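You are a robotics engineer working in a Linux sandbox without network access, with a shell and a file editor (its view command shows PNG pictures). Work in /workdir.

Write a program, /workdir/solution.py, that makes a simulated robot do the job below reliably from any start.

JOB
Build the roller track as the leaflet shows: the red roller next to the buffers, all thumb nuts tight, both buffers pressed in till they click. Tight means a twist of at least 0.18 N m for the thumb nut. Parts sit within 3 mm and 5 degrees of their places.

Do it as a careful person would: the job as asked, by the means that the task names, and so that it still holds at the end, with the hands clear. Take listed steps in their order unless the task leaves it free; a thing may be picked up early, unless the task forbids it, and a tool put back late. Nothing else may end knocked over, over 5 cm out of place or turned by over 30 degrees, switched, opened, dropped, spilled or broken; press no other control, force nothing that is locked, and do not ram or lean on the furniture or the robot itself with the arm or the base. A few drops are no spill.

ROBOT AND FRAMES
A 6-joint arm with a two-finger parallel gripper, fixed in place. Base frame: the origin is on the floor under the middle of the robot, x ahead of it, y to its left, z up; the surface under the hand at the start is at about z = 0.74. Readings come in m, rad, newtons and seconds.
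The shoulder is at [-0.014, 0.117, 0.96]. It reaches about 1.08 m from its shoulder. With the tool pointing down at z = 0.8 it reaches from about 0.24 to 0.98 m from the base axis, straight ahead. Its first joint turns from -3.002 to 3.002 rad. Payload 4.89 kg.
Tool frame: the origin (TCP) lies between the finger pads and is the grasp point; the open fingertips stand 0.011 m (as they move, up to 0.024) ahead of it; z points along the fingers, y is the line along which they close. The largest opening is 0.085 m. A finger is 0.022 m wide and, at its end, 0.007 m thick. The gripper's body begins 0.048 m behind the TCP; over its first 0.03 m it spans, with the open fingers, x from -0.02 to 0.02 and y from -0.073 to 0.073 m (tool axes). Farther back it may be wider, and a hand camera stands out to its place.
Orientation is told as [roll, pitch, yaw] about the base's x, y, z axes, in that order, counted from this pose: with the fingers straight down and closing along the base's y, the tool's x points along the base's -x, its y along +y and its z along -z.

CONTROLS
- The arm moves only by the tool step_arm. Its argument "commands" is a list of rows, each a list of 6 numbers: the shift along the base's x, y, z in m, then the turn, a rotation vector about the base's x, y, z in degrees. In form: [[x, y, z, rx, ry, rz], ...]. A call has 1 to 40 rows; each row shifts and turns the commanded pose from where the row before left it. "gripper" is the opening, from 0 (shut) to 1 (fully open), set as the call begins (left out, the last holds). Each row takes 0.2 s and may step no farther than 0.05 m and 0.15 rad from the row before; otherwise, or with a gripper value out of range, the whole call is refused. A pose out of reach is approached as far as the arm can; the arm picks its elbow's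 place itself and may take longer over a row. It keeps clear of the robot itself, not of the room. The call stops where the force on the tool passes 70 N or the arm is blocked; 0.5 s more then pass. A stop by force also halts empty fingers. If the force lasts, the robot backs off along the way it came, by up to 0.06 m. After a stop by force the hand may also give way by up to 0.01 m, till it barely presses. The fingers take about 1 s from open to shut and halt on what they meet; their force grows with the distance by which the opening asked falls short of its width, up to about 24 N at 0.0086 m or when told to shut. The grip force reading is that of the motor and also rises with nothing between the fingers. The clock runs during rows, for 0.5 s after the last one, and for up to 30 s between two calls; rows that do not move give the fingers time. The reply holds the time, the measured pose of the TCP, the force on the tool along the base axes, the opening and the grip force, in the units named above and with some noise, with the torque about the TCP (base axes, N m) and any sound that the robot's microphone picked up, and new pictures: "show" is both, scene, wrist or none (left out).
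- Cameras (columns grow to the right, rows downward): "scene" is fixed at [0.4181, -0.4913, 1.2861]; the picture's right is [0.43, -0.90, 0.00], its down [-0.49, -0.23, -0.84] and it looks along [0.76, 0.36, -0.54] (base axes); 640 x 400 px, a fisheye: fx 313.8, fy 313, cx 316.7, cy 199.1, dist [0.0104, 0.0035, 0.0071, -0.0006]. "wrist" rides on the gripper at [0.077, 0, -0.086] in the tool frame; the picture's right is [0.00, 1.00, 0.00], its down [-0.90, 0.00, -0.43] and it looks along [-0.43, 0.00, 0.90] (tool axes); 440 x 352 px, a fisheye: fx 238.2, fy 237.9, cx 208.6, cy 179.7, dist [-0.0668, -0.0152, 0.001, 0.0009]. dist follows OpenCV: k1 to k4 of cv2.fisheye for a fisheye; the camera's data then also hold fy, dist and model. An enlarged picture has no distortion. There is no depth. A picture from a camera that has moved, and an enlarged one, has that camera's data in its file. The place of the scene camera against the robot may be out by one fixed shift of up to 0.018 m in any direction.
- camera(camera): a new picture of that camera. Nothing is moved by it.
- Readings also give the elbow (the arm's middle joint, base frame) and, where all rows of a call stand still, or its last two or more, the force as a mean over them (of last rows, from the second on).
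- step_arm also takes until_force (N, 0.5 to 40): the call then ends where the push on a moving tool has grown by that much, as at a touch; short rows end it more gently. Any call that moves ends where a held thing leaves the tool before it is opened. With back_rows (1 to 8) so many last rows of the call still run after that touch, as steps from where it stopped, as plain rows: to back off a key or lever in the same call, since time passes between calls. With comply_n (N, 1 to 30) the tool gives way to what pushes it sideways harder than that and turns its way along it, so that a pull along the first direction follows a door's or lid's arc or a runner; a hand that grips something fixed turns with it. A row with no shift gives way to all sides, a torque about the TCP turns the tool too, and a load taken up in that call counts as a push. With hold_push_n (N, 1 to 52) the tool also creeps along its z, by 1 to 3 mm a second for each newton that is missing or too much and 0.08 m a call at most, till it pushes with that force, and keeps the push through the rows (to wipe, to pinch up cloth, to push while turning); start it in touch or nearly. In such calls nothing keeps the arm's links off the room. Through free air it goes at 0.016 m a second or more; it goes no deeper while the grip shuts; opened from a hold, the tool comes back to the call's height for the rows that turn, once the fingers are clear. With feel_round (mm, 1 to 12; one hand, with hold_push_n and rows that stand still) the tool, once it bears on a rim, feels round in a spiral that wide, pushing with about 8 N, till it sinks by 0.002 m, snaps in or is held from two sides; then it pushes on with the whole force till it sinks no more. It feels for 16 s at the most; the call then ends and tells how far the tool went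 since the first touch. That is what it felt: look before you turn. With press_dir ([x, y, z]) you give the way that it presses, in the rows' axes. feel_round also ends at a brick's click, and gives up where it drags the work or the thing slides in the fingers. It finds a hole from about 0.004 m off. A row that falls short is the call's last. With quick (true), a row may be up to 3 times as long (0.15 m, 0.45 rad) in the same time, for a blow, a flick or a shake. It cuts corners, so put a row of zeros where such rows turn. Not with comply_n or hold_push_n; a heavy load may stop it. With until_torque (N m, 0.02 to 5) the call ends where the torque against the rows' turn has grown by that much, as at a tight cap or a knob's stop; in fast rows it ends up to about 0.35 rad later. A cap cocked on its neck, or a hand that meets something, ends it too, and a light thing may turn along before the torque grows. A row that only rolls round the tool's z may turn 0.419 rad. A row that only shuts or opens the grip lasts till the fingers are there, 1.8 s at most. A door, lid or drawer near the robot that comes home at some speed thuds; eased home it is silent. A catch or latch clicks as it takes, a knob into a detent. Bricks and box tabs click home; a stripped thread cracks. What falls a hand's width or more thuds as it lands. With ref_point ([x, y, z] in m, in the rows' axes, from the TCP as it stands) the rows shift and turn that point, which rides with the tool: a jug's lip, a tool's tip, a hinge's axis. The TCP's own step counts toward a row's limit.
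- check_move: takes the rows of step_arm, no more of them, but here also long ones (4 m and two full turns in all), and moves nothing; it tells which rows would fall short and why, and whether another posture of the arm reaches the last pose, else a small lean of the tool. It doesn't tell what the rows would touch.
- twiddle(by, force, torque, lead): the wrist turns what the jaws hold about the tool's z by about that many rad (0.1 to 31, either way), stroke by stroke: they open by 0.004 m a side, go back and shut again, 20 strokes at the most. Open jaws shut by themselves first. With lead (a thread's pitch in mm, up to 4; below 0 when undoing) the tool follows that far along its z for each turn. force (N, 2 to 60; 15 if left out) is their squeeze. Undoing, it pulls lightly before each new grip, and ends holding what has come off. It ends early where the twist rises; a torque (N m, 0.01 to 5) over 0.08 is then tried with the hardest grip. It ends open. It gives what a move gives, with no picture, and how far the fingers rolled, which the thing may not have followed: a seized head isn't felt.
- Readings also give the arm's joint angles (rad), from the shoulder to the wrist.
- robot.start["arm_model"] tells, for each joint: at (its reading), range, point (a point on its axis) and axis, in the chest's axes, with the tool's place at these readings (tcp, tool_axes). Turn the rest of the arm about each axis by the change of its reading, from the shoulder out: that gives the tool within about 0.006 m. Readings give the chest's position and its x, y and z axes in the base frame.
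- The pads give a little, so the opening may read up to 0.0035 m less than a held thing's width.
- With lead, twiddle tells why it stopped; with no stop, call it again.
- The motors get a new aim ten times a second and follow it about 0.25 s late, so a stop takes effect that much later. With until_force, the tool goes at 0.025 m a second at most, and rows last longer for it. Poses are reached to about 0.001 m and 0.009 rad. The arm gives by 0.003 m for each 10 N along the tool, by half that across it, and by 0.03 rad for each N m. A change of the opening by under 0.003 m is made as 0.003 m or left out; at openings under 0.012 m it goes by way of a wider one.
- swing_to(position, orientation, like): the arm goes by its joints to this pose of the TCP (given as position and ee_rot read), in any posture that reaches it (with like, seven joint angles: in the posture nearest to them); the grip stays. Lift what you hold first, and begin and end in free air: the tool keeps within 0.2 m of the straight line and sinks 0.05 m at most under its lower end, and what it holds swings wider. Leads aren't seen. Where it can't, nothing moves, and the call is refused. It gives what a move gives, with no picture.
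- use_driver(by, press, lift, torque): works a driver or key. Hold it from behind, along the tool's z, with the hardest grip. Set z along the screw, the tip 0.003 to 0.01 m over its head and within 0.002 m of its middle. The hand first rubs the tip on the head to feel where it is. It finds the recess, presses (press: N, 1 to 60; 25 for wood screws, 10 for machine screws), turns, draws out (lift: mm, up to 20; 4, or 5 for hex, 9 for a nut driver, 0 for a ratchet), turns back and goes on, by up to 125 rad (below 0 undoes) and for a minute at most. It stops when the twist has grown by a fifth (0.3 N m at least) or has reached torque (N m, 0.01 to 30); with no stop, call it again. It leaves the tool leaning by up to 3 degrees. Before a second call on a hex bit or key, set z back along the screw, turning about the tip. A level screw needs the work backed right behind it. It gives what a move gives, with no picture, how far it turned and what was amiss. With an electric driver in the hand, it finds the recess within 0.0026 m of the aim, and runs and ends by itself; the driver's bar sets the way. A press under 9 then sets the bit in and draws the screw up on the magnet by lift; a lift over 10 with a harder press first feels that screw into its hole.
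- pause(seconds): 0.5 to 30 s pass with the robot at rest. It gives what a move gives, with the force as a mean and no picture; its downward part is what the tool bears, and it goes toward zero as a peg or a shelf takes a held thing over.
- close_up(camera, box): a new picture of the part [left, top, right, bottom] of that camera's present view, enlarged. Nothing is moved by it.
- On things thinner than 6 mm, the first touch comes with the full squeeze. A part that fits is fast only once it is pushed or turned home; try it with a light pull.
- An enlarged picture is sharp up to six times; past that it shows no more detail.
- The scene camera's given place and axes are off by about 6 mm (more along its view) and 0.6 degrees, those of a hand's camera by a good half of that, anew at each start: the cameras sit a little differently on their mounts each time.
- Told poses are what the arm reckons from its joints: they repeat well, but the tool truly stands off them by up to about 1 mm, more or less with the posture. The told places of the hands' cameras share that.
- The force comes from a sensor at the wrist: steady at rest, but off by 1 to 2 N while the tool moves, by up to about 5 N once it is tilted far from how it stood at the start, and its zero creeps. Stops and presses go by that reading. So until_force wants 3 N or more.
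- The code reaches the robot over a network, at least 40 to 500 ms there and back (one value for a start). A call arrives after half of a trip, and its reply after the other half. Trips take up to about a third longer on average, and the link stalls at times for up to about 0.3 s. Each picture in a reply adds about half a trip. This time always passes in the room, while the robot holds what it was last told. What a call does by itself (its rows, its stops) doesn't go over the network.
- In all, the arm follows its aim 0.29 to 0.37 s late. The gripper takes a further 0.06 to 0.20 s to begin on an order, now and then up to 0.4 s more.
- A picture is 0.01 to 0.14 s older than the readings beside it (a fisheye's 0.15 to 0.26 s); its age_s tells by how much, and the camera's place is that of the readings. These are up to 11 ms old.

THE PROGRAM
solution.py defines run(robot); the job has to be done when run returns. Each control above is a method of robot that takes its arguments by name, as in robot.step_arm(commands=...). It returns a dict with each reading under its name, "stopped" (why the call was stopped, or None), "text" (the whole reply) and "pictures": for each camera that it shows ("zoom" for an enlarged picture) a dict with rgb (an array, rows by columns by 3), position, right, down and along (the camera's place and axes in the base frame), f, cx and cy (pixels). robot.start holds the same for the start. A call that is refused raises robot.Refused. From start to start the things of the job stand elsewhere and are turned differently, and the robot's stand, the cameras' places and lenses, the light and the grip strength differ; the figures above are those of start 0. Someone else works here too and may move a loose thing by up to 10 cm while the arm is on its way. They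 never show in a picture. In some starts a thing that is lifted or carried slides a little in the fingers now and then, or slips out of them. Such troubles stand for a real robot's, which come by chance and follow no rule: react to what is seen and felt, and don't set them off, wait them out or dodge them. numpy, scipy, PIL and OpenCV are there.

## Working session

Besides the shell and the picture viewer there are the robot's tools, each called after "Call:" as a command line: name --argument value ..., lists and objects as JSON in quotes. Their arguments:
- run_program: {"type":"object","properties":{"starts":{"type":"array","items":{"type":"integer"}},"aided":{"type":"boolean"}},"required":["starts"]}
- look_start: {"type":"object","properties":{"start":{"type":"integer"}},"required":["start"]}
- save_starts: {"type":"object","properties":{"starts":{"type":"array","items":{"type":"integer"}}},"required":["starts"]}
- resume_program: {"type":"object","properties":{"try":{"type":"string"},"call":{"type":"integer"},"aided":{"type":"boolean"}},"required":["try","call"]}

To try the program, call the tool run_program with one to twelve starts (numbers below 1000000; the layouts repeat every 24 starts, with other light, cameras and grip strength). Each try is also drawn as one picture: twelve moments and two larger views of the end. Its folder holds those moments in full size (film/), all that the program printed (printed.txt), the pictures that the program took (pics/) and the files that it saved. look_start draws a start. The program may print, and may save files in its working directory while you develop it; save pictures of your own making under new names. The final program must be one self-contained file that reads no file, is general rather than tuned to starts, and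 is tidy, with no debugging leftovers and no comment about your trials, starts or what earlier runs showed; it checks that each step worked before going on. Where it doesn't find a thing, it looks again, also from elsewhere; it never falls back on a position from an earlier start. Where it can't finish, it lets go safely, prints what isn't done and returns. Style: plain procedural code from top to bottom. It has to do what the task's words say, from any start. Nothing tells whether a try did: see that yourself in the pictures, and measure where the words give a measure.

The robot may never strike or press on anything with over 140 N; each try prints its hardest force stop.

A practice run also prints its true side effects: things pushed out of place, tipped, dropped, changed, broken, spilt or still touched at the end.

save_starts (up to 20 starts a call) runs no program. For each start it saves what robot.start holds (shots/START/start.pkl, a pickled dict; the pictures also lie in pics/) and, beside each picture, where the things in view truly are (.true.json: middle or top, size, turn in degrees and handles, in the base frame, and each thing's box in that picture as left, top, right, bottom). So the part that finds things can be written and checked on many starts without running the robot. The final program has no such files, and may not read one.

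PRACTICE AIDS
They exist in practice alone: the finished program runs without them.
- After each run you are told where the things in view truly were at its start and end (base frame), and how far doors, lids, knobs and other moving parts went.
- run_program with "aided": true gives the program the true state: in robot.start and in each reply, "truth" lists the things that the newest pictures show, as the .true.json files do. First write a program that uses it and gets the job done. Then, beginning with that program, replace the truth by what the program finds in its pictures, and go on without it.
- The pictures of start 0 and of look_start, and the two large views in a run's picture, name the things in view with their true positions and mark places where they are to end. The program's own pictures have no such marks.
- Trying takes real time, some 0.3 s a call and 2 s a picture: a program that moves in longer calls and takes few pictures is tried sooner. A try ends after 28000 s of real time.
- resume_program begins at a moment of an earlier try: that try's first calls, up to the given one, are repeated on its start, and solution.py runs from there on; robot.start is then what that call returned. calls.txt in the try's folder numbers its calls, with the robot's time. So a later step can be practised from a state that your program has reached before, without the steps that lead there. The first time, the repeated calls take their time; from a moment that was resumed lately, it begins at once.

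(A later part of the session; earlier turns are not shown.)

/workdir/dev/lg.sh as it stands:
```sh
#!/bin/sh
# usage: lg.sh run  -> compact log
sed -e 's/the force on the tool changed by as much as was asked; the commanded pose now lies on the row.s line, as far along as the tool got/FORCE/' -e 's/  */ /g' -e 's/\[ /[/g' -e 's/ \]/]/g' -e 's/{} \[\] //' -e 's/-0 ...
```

Call:
run_program --starts '[0,3,2,11]' --aided true

```text
start 0: the program ran to its end; ended at 481 s after 186 calls; force stops 0; side effects: none; picture: runs/022_start0/film.png
truly, at the start (base frame, m): track frame middle [0.567, -0.148, 0.775], turned 88.0 degrees; steel roller middle [0.538, 0.294, 0.766], turned -87.0 degrees; steel roller middle [0.665, 0.14, 0.755], turned -88.0 degrees; steel roller middle [0.548, -0.422, 0.766], turned -55.0 degrees; steel roller middle [0.582, -0.471, 0.766], turned -55.0 degrees; steel roller middle [0.616, -0.521, 0.766], turned -55.0 degrees; red roller middle [0.541, 0.234, 0.766], turned -87.0 degrees; guide rail middle [0.712, -0.127, 0.748], turned -84.0 degrees; guide rail middle [0.792, -0.214, 0.748], turned -91.0 degrees; thumb nut middle [0.683, 0.062, 0.748], turned -62.0 degrees; thumb nut middle [0.923, 0.233, 0.748], turned -17.0 degrees; thumb nut middle [0.782, 0.228, 0.748], turned 23.0 degrees; thumb nut middle [0.716, 0.277, 0.748], turned 157.0 degrees; rubber buffer middle [0.748, -0.411, 0.75], turned 172.0 degrees; rubber buffer middle [0.934, -0.456, 0.75], turned -22.0 degrees; red lead middle [0.548, 0.529, 0.743]
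truly, at the end (base frame, m): track frame middle [0.567, -0.148, 0.775], turned 88.0 degrees; steel roller middle [0.538, 0.294, 0.766], turned -87.0 degrees; steel roller middle [0.665, 0.14, 0.755], turned -88.0 degrees; steel roller middle [0.548, -0.422, 0.766], turned -55.0 degrees; steel roller middle [0.582, -0.471, 0.766], turned -55.0 degrees; steel roller middle [0.616, -0.521, 0.766], turned -55.0 degrees; red roller middle [0.541, 0.234, 0.766], turned -87.0 degrees; guide rail middle [0.712, -0.127, 0.748], turned -84.0 degrees; guide rail middle [0.792, -0.214, 0.748], turned -91.0 degrees; thumb nut middle [0.683, 0.062, 0.748], turned -62.0 degrees; thumb nut middle [0.923, 0.233, 0.748], turned -17.0 degrees; thumb nut middle [0.782, 0.228, 0.748], turned 23.0 degrees; thumb nut middle [0.716, 0.277, 0.748], turned 157.0 degrees; rubber buffer middle [0.608, 0.014, 0.782], turned 150.0 degrees; rubber buffer middle [0.536, 0.016, 0.782], turned -15.0 degrees; leaflet middle [0.934, -0.086, 0.873], turned -89.0 degrees
truly, parts that move: label remover bottle trigger turns from 0 (shut) to 20 (open) degrees: -0 at the start, -0 to -0 on the way, -0 at the end; paper lid turns from 0 (shut) to 100 (open) degrees: -0 at the start, -0 to -0 on the way, -0 at the end
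The roller track is built.

start 3: the program ran to its end; ended at 388 s after 185 calls; force stops 0; side effects: none; picture: runs/022_start3/film.png
truly, at the start (base frame, m): track frame middle [0.638, 0.238, 0.775], turned -64.0 degrees; steel roller middle [0.269, 0.509, 0.766], turned -48.0 degrees; steel roller middle [0.348, 0.419, 0.766], turned -48.0 degrees; steel roller middle [0.83, 0.01, 0.766], turned -70.0 degrees; steel roller middle [0.85, -0.047, 0.766], turned -70.0 degrees; steel roller middle [0.871, -0.103, 0.766], turned -70.0 degrees; red roller middle [0.308, 0.464, 0.766], turned -48.0 degrees; guide rail middle [0.821, 0.306, 0.748], turned -45.0 degrees; guide rail middle [0.817, 0.368, 0.748], turned -47.0 degrees; thumb nut middle [0.542, 0.559, 0.748], turned -140.0 degrees; thumb nut middle [0.61, 0.686, 0.748], turned 149.0 degrees; thumb nut middle [0.425, 0.722, 0.748], turned -6.0 degrees; thumb nut middle [0.413, 0.784, 0.748], turned -71.0 degrees; rubber buffer middle [0.981, 0.252, 0.75], turned 116.0 degrees; rubber buffer middle [0.967, 0.056, 0.772], turned 27.0 degrees; roller cradle middle [0.85, -0.047, 0.755], turned -70.0 degrees
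truly, at the end (base frame, m): track frame middle [0.638, 0.239, 0.775], turned -64.0 degrees; steel roller middle [0.269, 0.509, 0.766], turned -48.0 degrees; steel roller middle [0.348, 0.419, 0.766], turned -48.0 degrees; steel roller middle [0.83, 0.01, 0.766], turned -70.0 degrees; steel roller middle [0.85, -0.047, 0.766], turned -70.0 degrees; steel roller middle [0.871, -0.103, 0.766], turned -70.0 degrees; red roller middle [0.308, 0.464, 0.766], turned -48.0 degrees; guide rail middle [0.821, 0.306, 0.748], turned -45.0 degrees; guide rail middle [0.817, 0.368, 0.748], turned -47.0 degrees; thumb nut middle [0.542, 0.559, 0.748], turned -140.0 degrees; thumb nut middle [0.61, 0.686, 0.748], turned 149.0 degrees; thumb nut middle [0.425, 0.722, 0.748], turned -6.0 degrees; thumb nut middle [0.413, 0.784, 0.748], turned -71.0 degrees; rubber buffer middle [0.741, 0.107, 0.782], turned 91.0 degrees; rubber buffer middle [0.676, 0.076, 0.782], turned -60.0 degrees; leaflet middle [0.863, 0.527, 0.873], turned -45.0 degrees
The roller track is built.

start 2: the program ran to its end; ended at 383 s after 185 calls; force stops 0; side effects: none; picture: runs/022_start2/film.png
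truly, at the start (base frame, m): track frame middle [0.577, -0.199, 0.775], turned -113.0 degrees; steel roller middle [0.708, 0.212, 0.766], turned -119.0 degrees; steel roller middle [0.651, 0.106, 0.766], turned -119.0 degrees; steel roller middle [0.644, -0.499, 0.766], turned -120.0 degrees; steel roller middle [0.614, -0.551, 0.766], turned -120.0 degrees; steel roller middle [0.584, -0.603, 0.766], turned -120.0 degrees; red roller middle [0.679, 0.159, 0.766], turned -119.0 degrees; guide rail middle [0.773, -0.308, 0.748], turned -87.0 degrees; guide rail middle [0.835, -0.266, 0.748], turned -86.0 degrees; thumb nut middle [0.824, 0.067, 0.748], turned -85.0 degrees; thumb nut middle [0.87, 0.121, 0.748], turned 28.0 degrees; thumb nut middle [0.935, 0.159, 0.748], turned -102.0 degrees; rubber buffer middle [0.928, -0.442, 0.75], turned 23.0 degrees; rubber buffer middle [0.979, -0.53, 0.75], turned 158.0 degrees; roller cradle middle [0.679, 0.159, 0.755], turned -119.0 degrees
truly, at the end (base frame, m): track frame middle [0.577, -0.199, 0.775], turned -113.0 degrees; steel roller middle [0.708, 0.212, 0.766], turned -119.0 degrees; steel roller middle [0.651, 0.106, 0.766], turned -119.0 degrees; steel roller middle [0.644, -0.499, 0.766], turned -120.0 degrees; steel roller middle [0.614, -0.551, 0.766], turned -120.0 degrees; steel roller middle [0.584, -0.603, 0.766], turned -120.0 degrees; red roller middle [0.679, 0.159, 0.766], turned -119.0 degrees; guide rail middle [0.773, -0.308, 0.748], turned -87.0 degrees; guide rail middle [0.835, -0.266, 0.748], turned -86.0 degrees; thumb nut middle [0.824, 0.067, 0.748], turned -85.0 degrees; thumb nut middle [0.87, 0.121, 0.748], turned 28.0 degrees; thumb nut middle [0.935, 0.159, 0.748], turned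 -102.0 degrees; thumb nut middle [0.969, 0.284, 0.748], turned 11.0 degrees; rubber buffer middle [0.481, -0.335, 0.782], turned 172.0 degrees; rubber buffer middle [0.547, -0.363, 0.782], turned 144.0 degrees; leaflet middle [0.982, -0.171, 0.873], turned -93.0 degrees
truly, parts that move: label remover bottle trigger turns from 0 (shut) to 20 (open) degrees: -0 at the start, -0 to -0 on the way, -0 at the end; paper lid turns from 0 (shut) to 100 (open) degrees: -0 at the start, -0 to -0 on the way, -0 at the end
The roller track is built.

start 11: the program ran to its end; ended at 513 s after 246 calls; force stops 0; side effects: none; picture: runs/022_start11/film.png
truly, at the start (base frame, m): track frame middle [0.549, 0.228, 0.775], turned 37.0 degrees; steel roller middle [0.377, 0.583, 0.755], turned -29.0 degrees; steel roller middle [0.497, 0.461, 0.766], turned -35.0 degrees; steel roller middle [0.739, 0.027, 0.758], turned 55.0 degrees; steel roller middle [0.86, -0.012, 0.766], turned -26.0 degrees; steel roller middle [0.914, -0.039, 0.766], turned -26.0 degrees; red roller middle [0.447, 0.495, 0.766], turned -35.0 degrees; guide rail middle [0.773, 0.354, 0.748], turned -41.0 degrees; guide rail middle [0.796, 0.407, 0.748], turned -44.0 degrees; thumb nut middle [0.583, 0.542, 0.748], turned -60.0 degrees; thumb nut middle [0.536, 0.709, 0.748], turned 112.0 degrees; thumb nut middle [0.321, 0.655, 0.748], turned 37.0 degrees; thumb nut middle [0.412, 0.77, 0.748], turned 1.0 degrees; rubber buffer middle [0.962, 0.358, 0.75], turned 60.0 degrees; rubber buffer middle [1.072, 0.308, 0.75], turned 109.0 degrees; roller cradle middle [0.447, 0.495, 0.755], turned -35.0 degrees
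truly, at the end (base frame, m): track frame middle [0.549, 0.228, 0.775], turned 37.0 degrees; steel roller middle [0.377, 0.583, 0.755], turned -29.0 degrees; steel roller middle [0.497, 0.461, 0.766], turned -35.0 degrees; steel roller middle [0.739, 0.027, 0.758], turned 55.0 degrees; steel roller middle [0.86, -0.012, 0.766], turned -26.0 degrees; steel roller middle [0.914, -0.039, 0.766], turned -26.0 degrees; red roller middle [0.447, 0.495, 0.766], turned -35.0 degrees; guide rail middle [0.773, 0.354, 0.748], turned -41.0 degrees; guide rail middle [0.796, 0.407, 0.748], turned -44.0 degrees; thumb nut middle [0.583, 0.542, 0.748], turned -60.0 degrees; thumb nut middle [0.536, 0.709, 0.748], turned 112.0 degrees; thumb nut middle [0.321, 0.655, 0.748], turned 37.0 degrees; thumb nut middle [0.412, 0.77, 0.748], turned 1.0 degrees; rubber buffer middle [0.701, 0.297, 0.782], turned 146.0 degrees; rubber buffer middle [1.081, 0.301, 0.75], turned -161.0 degrees; buffer block middle [0.984, 0.149, 0.747], turned -45.0 degrees
Not done: buffer
```

```bash
cd /workdir && dev/lg.sh 022_start0 170 | grep -v "identify\|FORCE"
```

```text
 43.3 c24 search leaflet 12 0.85@0.932,-0.090
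 43.3 c24 survey None
 43.3 c24 search frame 12 0.95@0.568,-0.150
 62.6 c26 fit 0 look_at_frame assembly share 0.89 moved [-0.93 -0.44 -4.38 0 0 0.59] at [567.91 -150.95 735.62]
 84.3 c34 fit 1 calibrate assembly share 0.85 moved [3.55 1.18 0.05 0 0 -0.39] at [566.81 -147.37 740.05] mount [5.29 1.27 -5.16 0.07 -0.3 0.26]
 84.3 c34 fit 2 calibrate assembly share 0.84 moved [-0.02 -0.01 0 0 0 -0.03] at [566.82 -147.38 740.] mount [5.38 1.34 -5.07 0.09 -0.32 0.28]
 84.3 c34 search leaflet 12 0.87@0.932,-0.085
 84.3 c34 find_frame True
 84.3 c34 search buffer 12 0.87@0.743,-0.410 0.80@0.940,-0.457
 99.8 c36 search buffer 1 0.91@0.745,-0.410
 106.2 c40 grasp cost 2.70 crowd 0.00 open 72 final False tilt 15 r 0.797 spare 0.095 [-6. 0 11.69 0 0. 90.]
 116.2 c43 fit 6 pick buffer share 0.00 moved [0. 0 0. 0 0 -0.] at [743.12 -409.72 750.]
 116.2 c43 pick buffer False 0.0724
 119.7 c45 search buffer 1 0.91@0.820,-0.392
 122.7 c47 search buffer 1 0.90@0.940,-0.457 0.89@0.818,-0.392
 128.9 c51 grasp cost 1.50 crowd 0.00 open 34 final False tilt 0 r 0.854 spare 0.071 [0. 0 16.25 0 0. 180.]
 136.0 c54 fit 10 pick buffer share 0.88 moved [-0.75 -0.18 0 0 0 0.08] at [818.79 -392.79 750.]
 144.9 c57 descend free off [0.21 -0.51 -0.25] [0.11 0.17 0.08]
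 146.7 c58 shut 0.0184
 149.4 c59 pick buffer True 0.0184
 164.7 c63 descend TOUCH off [0.1 0 5.95] [0.11 0.23 0.32]
 170.9 c66 put_down None
 174.9 c68 search buffer 1 0.89@0.360,-0.557
 181.3 c72 grasp cost 0.00 crowd 0.00 open 34 final True tilt 60 r 0.632 spare 0.068 [21.64 0 13.65 0 60. 0.]
 190.7 c75 fit 14 pick buffer share 0.90 moved [1.14 0.32 0 0 0 0.2] at [359.54 -556.75 750.]
 199.7 c78 descend free off [0.14 0.69 0.05] [0.02 0.28 0.22]
 201.4 c79 shut 0.0184
 204.1 c80 pick buffer True 0.0184
 215.8 c83 fit 15 frame_in_place assembly share 0.94 moved [-0.42 -0.37 0 0 0 0.02] at [567.18 -147.82 740.]
 215.8 c84 fit 16 measure_load buffer share 0.74 moved [-0.27 0.78 0 0 0 0.1] at [608.78 13.83 811.12]
 215.8 c84 fit 17 measure_load buffer share 0.76 moved [-0.26 0.77 0.2 0 -1.14 0.1] at [608.83 14.02 811.13]
 215.8 c84 true-est in tool axes [2.99 -0.01 5.34] yaw 150.0 tilt 0 [0.777, 0.834]
 223.6 c87 descend TOUCH off [-0.37 0 5.9] [-0.13 -0.07 -0.03]
 226.6 c89 EXP push [-0.27 0 1.8] [0.3, 0.9, 3.4] [-0.11, 0.1, -0.03] None 0.0199
 229.0 c90 EXP push [0.13 0.2 1.7] [-0.5, 0.7, 8.2] [-0.17, 0.17, -0.05] None 0.0199
 231.3 c91 EXP push [0.03 0.1 1.7] [0.4, 1.3, 10.7] [-0.15, 0.14, -0.04] None 0.0199
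 233.6 c92 EXP push [0.33 0.3 1.7] [-1.2, 1.5, 15.9] [-0.21, 0.2, -0.05] None 0.0199
 236.0 c93 reply {'heard': 'snap'} [] [0.6118, 0.0272, 0.8093] [-2.6, 1.0, 16.6] 0.0199
 236.0 c93 EXP push [-0.17 0.2 0.7] [-2.6, 1.0, 16.6] [-0.18, 0.21, -0.04] snap 0.0199
 245.0 c98 shut 0.0
 259.6 c102 descend TOUCH off [0. 0.32 4.1] [-0.23 -0.11 0.17]
 261.9 c103 EXP tip [-0.3 0.12 0.1] [0.3, 0.7, 5.1] [0.0, 0.12, -0.02] None 0.0
 264.2 c104 EXP tip [-0.2 0.22 0.1] [-0.5, 0.8, 7.4] [-0.02, 0.13, -0.01] None 0.0
 266.5 c105 EXP tip [-0.1 0.22 0.1] [-0.9, 0.8, 9.9] [0.01, 0.14, 0.0] None 0.0
 268.7 c106 EXP tip [0. 0.22 0.1] [-2.5, 1.2, 14.9] [-0.03, 0.17, 0.0] None 0.0
 271.0 c107 EXP tip [0. 0.12 -0.] [-3.1, 1.1, 17.3] [0.02, 0.2, 0.01] None 0.0
 273.4 c108 EXP tip [0.1 0.12 -0.] [-4.0, 1.8, 22.1] [-0.02, 0.24, 0.0] None 0.0
 275.7 c109 EXP tip [0.2 0.12 -0.] [-1.9, 2.9, 24.0] [0.06, 0.2, -0.01] None 0.0
 278.0 c110 EXP tip [0.3 0.02 -0.] [-3.1, 2.8, 28.8] [0.08, 0.23, -0.01] None 0.0
 280.3 c111 EXP tip [0.4 -0.08 -0.] [-3.7, 3.0, 31.4] [0.07, 0.26, -0.01] None 0.0
 282.6 c112 EXP tip [0.5 -0.18 -0.] [-4.8, 3.4, 35.8] [0.07, 0.32, 0.0] None 0.0
 291.2 c116 fit 18 look_at_frame assembly share 0.86 moved [0.39 0.15 0 0 0 0.06] at [566.68 -146.99 740.]
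 291.2 c117 fit 19 check_seat buffer share 0.95 moved [0 -0.34 -0.35 0 0 0.] at [608.04 14.66 786.8]
 291.2 c117 check_seat True
 291.2 c117 STEP buffer True
 296.9 c119 search buffer 1 0.91@0.940,-0.457
 303.0 c123 grasp cost 1.97 crowd 0.00 open 34 final False tilt 28 r 0.990 spare 0.044 [-6.33 0 18.57 0 -28. 0.]
 310.4 c126 fit 23 pick buffer share 0.82 moved [0.52 0.1 0 0. 0 -0.15] at [938.86 -457.39 750.]
 319.3 c129 descend free off [0.19 -1.02 0.53] [0.18 0.21 0.34]
 321.0 c130 shut 0.0184
 323.8 c131 pick buffer True 0.0184
 340.5 c135 descend TOUCH off [0.65 -0.74 6.83] [0.27 0.1 0.08]
 346.4 c138 put_down None
 352.0 c140 search buffer 1 0.89@0.358,-0.467
 358.2 c144 grasp cost 0.00 crowd 0.14 open 34 final True tilt 60 r 0.554 spare 0.099 [21.64 0 13.65 0 60. 0.]
 370.8 c147 fit 27 pick buffer share 0.95 moved [0.46 0.75 0 0. 0 0.25] at [357.41 -467.79 750.]
 379.4 c150 descend free off [0.29 -0.69 0.45] [-0.01 -0.01 -0.06]
 381.1 c151 shut 0.0184
 383.8 c152 pick buffer True 0.0184
 395.7 c155 fit 28 frame_in_place assembly share 0.87 moved [-1.43 -0.52 0 0 0 0.] at [567.16 -148.43 740.]
 395.7 c156 fit 29 measure_load buffer share 0.76 moved [-0.09 0.51 0 0. 0 0.17] at [536.4 15.7 811.12]
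 395.7 c156 fit 30 measure_load buffer share 0.76 moved [0.08 0.53 0.45 0 -0.63 0.19] at [536.8 15.9 811.3]
 395.7 c156 true-est in tool axes [2.86 0.07 5.42] yaw -17.0 tilt 1 [0.777, 0.834]
 401.2 c158 descend TOUCH off [0.25 -0.32 13.28] [0.12 -0.18 0.2]
 420.7 c160 reply {'the tool went since the first touch': [-0.0004, -0.001, -0.0011]} [] [0.5485, 0.0222, 0.8089] [-0.6, 4.0, 10.5] 0.0196
 420.7 c160 EXP feel [0.35 -1.02 0.88] [-0.6, 4.0, 10.5] [-0.02, -0.03, 0.04] None 0.0196
 423.1 c161 EXP push [0.65 -1.32 0.78] [-0.5, 4.1, 13.3] [-0.01, 0.1, 0.0] None 0.0196
 431.7 c166 shut 0.0
 446.4 c170 descend TOUCH off [-0.13 0.85 5.2] [0.29 0 -0.28]
 448.7 c171 EXP tip [-0.13 0.85 1.2] [0.7, 0.5, 3.1] [-0.05, 0.13, 0.0] None 0.0
 451.1 c172 EXP tip [0.17 0.65 1.1] [0.3, 1.2, 8.4] [-0.07, 0.17, 0.01] None 0.0
 453.4 c173 EXP tip [-0.03 0.45 1.] [0.6, 1.8, 10.3] [-0.05, 0.16, 0.0] None 0.0
 455.7 c174 EXP tip [0.47 -0.05 0.8] [-0.1, 2.0, 15.5] [-0.07, 0.18, 0.0] None 0.0
 458.0 c175 reply {'heard': 'snap'} [] [0.5357, 0.0171, 0.8339] [-1.0, 1.9, 15.9] 0.0
 458.0 c175 EXP tip [-0.03 0.55 0.2] [-1.0, 1.9, 15.9] [-0.08, 0.15, 0.01] snap 0.0
 460.3 c176 EXP tip [0.07 0.55 0.2] [-4.0, 2.0, 21.2] [-0.07, 0.23, 0.02] None 0.0
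 462.6 c177 EXP tip [0.17 0.55 0.1] [-4.7, 1.9, 23.8] [-0.06, 0.22, 0.01] None 0.0
 464.9 c178 EXP tip [0.27 0.45 0.1] [-5.7, 2.5, 28.8] [-0.07, 0.27, 0.0] None 0.0
 467.3 c179 EXP tip [0.37 0.35 0.1] [-3.9, 3.6, 31.2] [-0.04, 0.23, 0.0] None 0.0
 469.6 c180 EXP tip [0.47 0.25 0.1] [-4.8, 4.0, 36.4] [-0.02, 0.28, 0.01] None 0.0
 477.4 c184 fit 31 look_at_frame assembly share 0.88 moved [-0.29 -0.01 0 0 0 -0.02] at [566.68 -147.27 740.]
 477.4 c185 fit 32 check_seat buffer share 0.85 moved [0 -0.15 -0.38 0 0 -0.] at [535.96 16.65 786.8]
 477.4 c185 check_seat True
 477.4 c185 STEP buffer True
```

```bash
cd /workdir && for s in 3 2; do dev/lg.sh 022_start$s 170 | grep  "calibrate\|grasp\|true-est\|measure_load\|click\|STEP\|feel\|shut"; done; dev/lg.sh 022_start11 170 | grep -v "identify\|FORCE\|EXP" | tail -50
```

```text
 78.0 c40 fit 1 calibrate assembly share 0.84 moved [0.21 -1.75 0 0 0 -0.05] at [638.15 238.7 740.] mount [1.33 -1.74 5.68 -0.13 -0.17 0.01]
 78.0 c40 fit 2 calibrate assembly share 0.84 moved [0.01 0 0 0 0 -0.01] at [638.15 238.7 740.] mount [1.33 -1.73 5.68 -0.13 -0.17 0.02]
 97.8 c46 grasp cost 2.83 crowd 0.34 open 34 final False tilt 39 r 0.909 spare 0.135 [23.57 0 15.81 0 51. 0.]
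 113.7 c53 shut 0.0189
 146.1 c67 grasp cost 0.00 crowd 0.03 open 34 final True tilt 60 r 0.652 spare 0.163 [21.64 0 13.65 0 60. 0.]
 163.9 c74 shut 0.0184
 177.3 c79 fit 12 measure_load buffer share 0.71 moved [0.02 0.25 0 0 0 0.04] at [676.67 76.65 812.34]
 177.3 c79 fit 13 measure_load buffer share 0.41 moved [-2.95 0.29 -8.04 -0.01 7.8 0.05] at [672.19 69.96 809.4]
 177.3 c79 true-est in tool axes [1.9 0.04 5.07] yaw -61.0 tilt 1 [0.778, 0.835]
 200.5 c93 shut 0.0
 244.5 c113 STEP buffer True
 252.9 c119 grasp cost 2.55 crowd 0.16 open 52 final False tilt 15 r 0.953 spare 0.007 [2.86 1.33 18.27 -20.25 -4.49 -153.82]
 267.6 c126 shut 0.0184
 298.5 c140 grasp cost 0.00 crowd 0.04 open 34 final True tilt 60 r 0.717 spare 0.174 [21.64 0 13.65 0 60. 0.]
 314.5 c147 shut 0.0184
 326.1 c152 fit 25 measure_load buffer share 0.66 moved [-0.47 -0.14 0 0 0 0.04] at [740.69 107.64 811.46]
 326.1 c152 fit 26 measure_load buffer share 0.53 moved [-0.7 -0.11 -0.04 0 -1.85 0.09] at [740.73 107.61 811.24]
 326.1 c152 true-est in tool axes [2.1 0.05 5.09] yaw 92.0 tilt 1 [0.777, 0.835]
 342.9 c163 shut 0.0
 385.8 c184 STEP buffer True
 89.2 c41 fit 1 calibrate assembly share 0.83 moved [-2.77 0.14 -0.67 0 0 -0.04] at [577.37 -199.61 739.33] mount [-0.55 -0.31 -6.26 -0.46 -0.3 -0.12]
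 89.2 c41 fit 2 calibrate assembly share 0.84 moved [0.01 0.04 0 0 0 0.04] at [577.33 -199.58 740.] mount [-0.55 0.22 -6.74 -0.43 -0.29 -0.15]
 109.1 c47 grasp cost 1.97 crowd 0.01 open 34 final False tilt 28 r 0.979 spare 0.018 [-6.33 0 18.57 0 -28. 0.]
 123.3 c54 shut 0.0181
 150.5 c68 grasp cost 0.00 crowd 0.01 open 34 final True tilt 60 r 0.590 spare 0.056 [21.64 0 13.65 0 60. 0.]
 167.3 c75 shut 0.0181
 176.8 c80 fit 12 measure_load buffer share 0.77 moved [-0.31 0.39 0 0 0 -0.04] at [481.69 -335.05 811.16]
 176.8 c80 fit 13 measure_load buffer share 0.78 moved [0.1 0.38 1.23 0 -2.17 -0.05] at [480.94 -334.07 811.59]
 176.8 c80 true-est in tool axes [3.65 0.49 3.86] yaw 172.0 tilt 0 [0.777, 0.834]
 199.8 c94 shut 0.0
 234.8 c113 STEP buffer True
 242.9 c119 grasp cost 2.13 crowd 0.00 open 34 final False tilt 38 r 1.057 spare 0.003 [8.57 0 17.88 0 38. 0.]
 262.1 c126 shut 0.0181
 297.2 c141 grasp cost 0.00 crowd 0.00 open 34 final True tilt 60 r 0.739 spare 0.162 [21.64 0 13.65 0 60. 0.]
 315.2 c148 shut 0.0181
 326.2 c153 fit 25 measure_load buffer share 0.76 moved [-0.08 0.35 0 0 0 -0.04] at [547.78 -362.99 811.5]
 326.2 c153 fit 26 measure_load buffer share 0.78 moved [0.43 0.35 1.25 0 -1.38 -0.03] at [546.54 -363.15 812.01]
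 326.2 c153 true-est in tool axes [2.44 1.31 4.94] yaw 143.0 tilt 0 [0.778, 0.835]
 343.2 c164 shut 0.0
 381.3 c184 STEP buffer True
 278.1 c125 STEP buffer True
 283.1 c127 search buffer 1 0.97@1.070,0.313
 287.2 c131 grasp cost 3.17 crowd 0.04 open 72 final False tilt 43 r 1.058 spare 0.010 [-6. 4.19 14.55 -21.95 -21.95 -88.04]
 294.2 c134 fit 23 pick buffer share 0.85 moved [0.47 0.26 0 0 0 0.05] at [1070.23 313.17 749.93]
 301.9 c137 descend free off [-0.46 -0.21 -0.31] [0.24 0.08 -0.16]
 304.2 c138 shut 0.0528
 307.8 c140 pick buffer False 0.072
 310.3 c142 search buffer 1 0.97@1.070,0.313
 314.4 c146 grasp cost 3.77 crowd 0.07 open 72 final False tilt 43 r 1.057 spare 0.009 [-5.13 4.1 14.55 -24.86 -20.13 -99.72]
 321.3 c149 fit 27 pick buffer share 0.68 moved [0.96 0.22 0 0. 0 0.06] at [1069.82 312.49 749.94]
 329.0 c152 descend free off [0.25 -0.71 0.56] [-0.17 -0.08 0.07]
 331.1 c153 shut 0.0537
 334.7 c155 pick buffer False 0.0723
 337.2 c157 search buffer 1 0.97@1.070,0.310
 341.3 c161 grasp cost 3.77 crowd 0.49 open 72 final False tilt 43 r 1.057 spare 0.008 [-6.87 4.1 14.55 -24.86 20.13 99.72]
 351.7 c164 fit 31 pick buffer share 0.89 moved [-0.37 0.25 0 0. 0 -0.48] at [1070.55 310.12 749.93]
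 359.5 c167 descend free off [-0.11 -0.08 0.28] [0.15 -0.35 -0.05]
 361.8 c168 shut 0.0537
 365.3 c170 pick buffer False 0.072
 371.9 c172 search buffer 1 0.96@1.073,0.310
 375.9 c176 grasp cost 3.77 crowd 0.74 open 72 final False tilt 43 r 1.059 spare 0.007 [-6.87 4.1 14.55 -19.03 -23.5 -76.34]
 382.0 c179 fit 35 pick buffer share 0.77 moved [0.12 0.48 0 0 0. 0.23] at [1072.1 309.27 749.87]
 389.8 c182 descend free off [0.16 -0.27 0.62] [-0.09 0.09 0.06]
 391.9 c183 shut 0.0537
 395.4 c185 pick buffer False 0.0723
 398.2 c187 search buffer 1 0.96@1.075,0.308
 402.2 c191 grasp cost 3.17 crowd 0.08 open 72 final False tilt 43 r 1.061 spare 0.007 [-6. 4.19 14.55 -21.95 -21.95 -88.04]
 408.9 c194 fit 39 pick buffer share 0.80 moved [0.14 0.52 0 0 0 0.17] at [1073.93 309.01 749.87]
 416.7 c197 descend free off [-0.31 0.1 -0.04] [-0.51 0.03 0.08]
 419.0 c198 shut 0.0531
 422.9 c200 pick buffer False 0.072
 425.4 c202 search buffer 1 0.97@1.075,0.308
 429.5 c206 grasp cost 4.05 crowd 0.43 open 72 final False tilt 45 r 1.061 spare 0.005 [-4.62 6.49 13.7 -39.81 -32.23 -96.1]
 436.9 c209 fit 43 pick buffer share 0.82 moved [0.89 0.64 0 0 0 -0.16] at [1074.4 309.32 750.]
 444.6 c212 descend free off [-0.12 -0.1 0.4] [0.18 -0.09 0.06]
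 446.9 c213 shut 0.0537
 450.5 c215 pick buffer False 0.0723
 453.0 c217 search buffer 1 0.96@1.075,0.308
 457.1 c221 grasp cost 4.05 crowd 1.44 open 72 final False tilt 45 r 1.061 spare 0.004 [-7.38 6.49 13.7 -39.81 32.23 96.1]
 467.4 c224 fit 47 pick buffer share 0.91 moved [-0.24 -0.09 0 0. 0 -0.57] at [1075.93 307.61 750.]
 475.2 c227 descend free off [-0.06 0.36 0.1] [-0.24 -0.02 -0.05]
 477.5 c228 shut 0.0537
 481.0 c230 pick buffer False 0.072
 487.8 c232 search buffer 1 0.96@1.078,0.308
 491.9 c236 grasp cost 3.17 crowd 0.21 open 72 final False tilt 43 r 1.063 spare 0.004 [-6. 4.19 14.55 -21.95 -21.95 -88.04]
 498.1 c239 fit 51 pick buffer share 0.85 moved [0.18 0.56 0 0 0 0.1] at [1077.32 306.9 749.85]
 505.8 c242 descend free off [-0.23 -0.36 -0.53] [-0.09 0.03 0.19]
 508.1 c243 shut 0.0531
 511.6 c245 pick buffer False 0.072
 511.6 c245 STEP buffer False
```

```bash
cd /workdir && dev/lg.sh 020_start0 200 | grep -v "identify\|search" | awk '/STEP guide rail/{n++} n>=2' | grep -v "grasp\|pick\|look_at\|check_seat" | head -75
```

```text
 808.5 c150 STEP guide rail True
 835.9 c162 descend False off [0.82 -0.07 -0.01] [0.23 0.12 0.39]
 847.2 c167 fit 41 frame_in_place assembly share 0.91 moved [0.84 -0.88 0 0 0 -0.13] at [568.47 -146.58 739.93]
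 847.2 c168 fit 42 measure_load thumb nut share 0.95 moved [0.07 1.06 0 0 0 -0.] at [645.85 -249.34 838.54]
 847.2 c168 fit 43 measure_load thumb nut share 0.97 moved [0.81 0.97 -1.15 0 1.75 0.] at [646.54 -249.64 837.39]
 847.2 c168 true-est in tool axes [0.62 -0.88 -0.46] yaw -93.0 tilt 1 [0.83, 0.847]
 855.3 c171 reply stopped in row 6: FORCE [0.646, -0.2507, 0.8325] [0.9, 0.4, 1.1] 0.0249
 855.3 c171 descend True off [0.59 0.67 7.6] [-0.29 0 0.14]
 855.3 c171 TRIAL 0 0 0 stop [-0.37 0.81 -0.6 -0.29 0 0.14]
 856.9 c172 reply stopped in row 3: FORCE [0.646, -0.2507, 0.8325] [0.6, -0.2, 0.9] 0.0249
 858.6 c173 reply stopped in row 3: FORCE [0.646, -0.2507, 0.8325] [0.0, 0.1, 0.7] 0.0249
 860.5 c174 side [(True, np.float64(0.0)), (True, np.float64(0.0))]
 865.5 c177 fit 44 measure_load thumb nut share 0.95 moved [0.07 0.3 0 0 0 0.] at [645.72 -249.32 838.74]
 865.5 c177 fit 45 measure_load thumb nut share 0.97 moved [0.7 0.21 -0.97 0 1.89 0.] at [646.3 -249.59 837.77]
 865.5 c177 true-est in tool axes [0.49 -0.86 -0.26] yaw -93.0 tilt 0 [0.831, 0.847]
 872.7 c180 reply stopped in row 4: FORCE [0.644, -0.2511, 0.8368] [0.6, -0.1, 1.2] 0.0249
 872.7 c180 descend True off [-0.45 -0.02 11.9] [0.4 -0.06 0.14]
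 872.7 c180 TRIAL 1 0 0 stop [1.43 -0.16 -4.9 0.4 -0.06 0.14]
 880.6 c183 side [(False, np.float64(3.03)), (False, np.float64(-3.03))]
 889.5 c184 reply stopped in row 3: it sank and bears again, or is held from two sides; the commanded pose is now the measured one {'the tool went since the first touch': [0.0023, 0.0004, -0.004]} [] 
 889.5 c184 felt [-0.5 0.74 -0.3 -0.11 0.17 0.03] [1.6, 0.5, 1.2] [0.02, 0.14, -0.01] 0.0249
 894.4 c187 fit 46 measure_load thumb nut share 0.94 moved [-0.17 -0.05 0 0 0 -0.] at [645.94 -249.15 838.94]
 894.4 c187 fit 47 measure_load thumb nut share 0.96 moved [0.56 -0.14 -1.1 0 1.64 0.] at [646.6 -249.44 837.84]
 894.4 c187 true-est in tool axes [0.65 -1.09 -0.05] yaw -93.0 tilt 0 [0.831, 0.847]
 901.8 c190 reply stopped in row 5: FORCE [0.6462, -0.2504, 0.8324] [1.0, -0.7, 1.3] 0.0249
 901.8 c190 descend True off [0.35 -0.47 7.5] [0.29 -0.12 0.03]
 901.8 c190 TRIAL 0 1.5 0 stop [-0.47 1.16 -0.5 0.29 -0.12 0.03]
 903.2 c191 reply stopped in row 3: FORCE [0.6462, -0.2504, 0.8324] [1.5, 0.6, 0.9] 0.0249
 904.9 c192 reply stopped in row 3: FORCE [0.6463, -0.2504, 0.8324] [0.4, 0.1, 1.0] 0.0249
 906.8 c193 side [(True, np.float64(0.0)), (True, np.float64(-0.1))]
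 911.8 c196 fit 48 measure_load thumb nut share 0.95 moved [-0.02 0.07 0 0 0 0.] at [646.09 -249.33 839.33]
 911.8 c196 fit 49 measure_load thumb nut share 0.97 moved [0.55 0.01 -0.89 0 2.03 -0.] at [646.61 -249.56 838.43]
 911.8 c196 true-est in tool axes [0.85 -0.96 0.34] yaw -92.0 tilt 0 [0.831, 0.847]
 918.9 c199 reply stopped in row 4: FORCE [0.6479, -0.2523, 0.8363] [1.0, 0.0, 1.3] 0.0249
 918.9 c199 descend True off [0.1 -0.2 11.41] [-0.11 0.29 0.03]
 918.9 c199 TRIAL -2.5 0 0 stop [-2.65 -0.16 -4.41 -0.11 0.29 0.03]
 923.3 c201 reply stopped in row 6: FORCE [0.6483, -0.2528, 0.8364] [0.9, 0.5, 1.1] 0.0249
 925.3 c202 side [(False, np.float64(2.94)), (True, np.float64(-0.53))]
 934.0 c203 reply stopped in row 3: it sank and bears again, or is held from two sides; the commanded pose is now the measured one {'the tool went since the first touch': [-0.0015, 0.0016, -0.0041]} [
 934.0 c203 felt [-0.92 1.08 -0.5 -0.17 0.57 0.09] [1.5, 0.9, 1.6] [-0.11, 0.04, 0.01] 0.0249
 938.9 c206 fit 50 measure_load thumb nut share 0.95 moved [0.1 0.12 0 0 0 0.] at [645.99 -248.74 838.75]
 938.9 c206 fit 51 measure_load thumb nut share 0.97 moved [0.61 0.03 -0.8 0 1.42 -0.] at [646.45 -248.98 837.94]
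 938.9 c206 true-est in tool axes [0.58 -1.49 -0.25] yaw -92.0 tilt 0 [0.831, 0.847]
 945.9 c209 reply stopped in row 3: FORCE [0.6419, -0.2522, 0.8361] [0.6, 0.2, 1.5] 0.0249
 945.9 c209 descend True off [-0.05 0.2 11.2] [-0.11 -0.12 -0.03]
 945.9 c209 TRIAL 3 -2 0 stop [3.12 -1.82 -4.19 -0.11 -0.12 -0.03]
 953.2 c212 side [(False, np.float64(1.82)), (False, np.float64(-2.38))]
 965.3 c213 reply stopped in row 3: it sank and bears again, or is held from two sides; the commanded pose is now the measured one {'the tool went since the first touch': [-0.0114, 0.0008, -0.0126]} [
 965.3 c213 felt [14.4 -4.86 8.13 0 0 -0.49] [0.6, 0.3, 1.8] [-0.05, 0.07, -0.02] 0.0249
 970.1 c216 fit 52 measure_load thumb nut share 0.97 moved [-0.08 -0.19 0 0 0 -0.] at [629.5 -250.22 829.74]
 970.1 c216 fit 53 measure_load thumb nut share 0.97 moved [0.57 -0.3 -0.98 0 1.17 0.] at [630.1 -250.5 828.76]
 970.1 c216 true-est in tool axes [1.21 -1.18 -0.26] yaw -92.0 tilt 1 [0.822, 0.838]
 977.2 c219 reply stopped in row 3: FORCE [0.6409, -0.25, 0.8363] [0.5, 0.4, 1.4] 0.0249
 977.2 c219 descend True off [0.27 -0.09 11.39] [0 0 0.03]
 977.2 c219 TRIAL 5 0 0 stop [4.72 -0.01 -4.39 0 0 0.03]
 984.7 c222 side [(False, np.float64(2.71)), (False, np.float64(-2.08))]
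 997.1 c223 reply stopped in row 3: it sank and bears again, or is held from two sides; the commanded pose is now the measured one {'the tool went since the first touch': [0.0043, -0.0002, -0.004]} []
 997.1 c223 felt [-0.31 0.69 -0.1 -0.4 -0.23 0.43] [1.3, 0.2, 0.8] [-0.04, -0.01, -0.01] 0.0249
1002.0 c226 fit 54 measure_load thumb nut share 0.94 moved [-0.08 0.14 0 0 0 0.] at [645.88 -249.1 838.75]
1002.0 c226 fit 55 measure_load thumb nut share 0.97 moved [0.55 0.05 -0.98 0 2.12 -0.] at [646.45 -249.37 837.77]
1002.0 c226 true-est in tool axes [0.57 -1.12 -0.26] yaw -93.0 tilt 0 [0.831, 0.847]
1007.5 c229 fit 56 frame_in_place assembly share 0.90 moved [1. -1. 0 0 0 -0.12] at [568.6 -146.43 739.93]
1007.5 c230 fit 57 measure_load thumb nut share 0.94 moved [0.35 0.01 0 0 0 -0.] at [645.14 -250.16 838.34]
1007.5 c230 fit 58 measure_load thumb nut share 0.97 moved [0.67 -0.06 -0.55 0 2.1 0.] at [645.42 -250.32 837.79]
1007.5 c230 true-est in tool axes [0.85 -1.13 -0.65] yaw -92.0 tilt 0 [0.83, 0.847]
1013.4 c232 reply stopped in row 4: FORCE [0.6451, -0.252, 0.8363] [0.4, 0.8, 1.2] 0.0249
1013.4 c232 descend True off [-0.03 -0.3 11.4] [0.23 0 0.43]
1022.0 c233 reply stopped in row 3: it sank and bears again, or is held from two sides; the commanded pose is now the measured one {'the tool went since the first touch': [0.0013, 0.0015, -0.0041]} []
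1022.0 c233 lower_home True
1087.8 c234 reply {'fingers rolled': 18.675, 'strokes': 7} [] [0.6447, -0.2502, 0.8298] [0.3, 0.4, 0.4] 0.038
1151.2 c235 reply {'fingers rolled': 15.708, 'strokes': 6} [] [0.6452, -0.2503, 0.8289] [0.6, -0.1, 1.1] 0.038
1186.4 c236 reply the twist at the wrist rose to the torque asked for {'fingers rolled': 3.526, 'strokes': 4} [] [0.6446, -0.2499, 0.8289] [0.5, 0.2, 0.8] 0.038
1193.8 c241 STEP thumb nut True
1220.0 c253 descend False off [-0.24 0.26 -0.51] [0.4 0.23 0.22]
1231.1 c258 fit 63 frame_in_place assembly share 0.84 moved [1.15 -1.01 0 0. 0 -0.03] at [568.38 -146.42 739.93]
```

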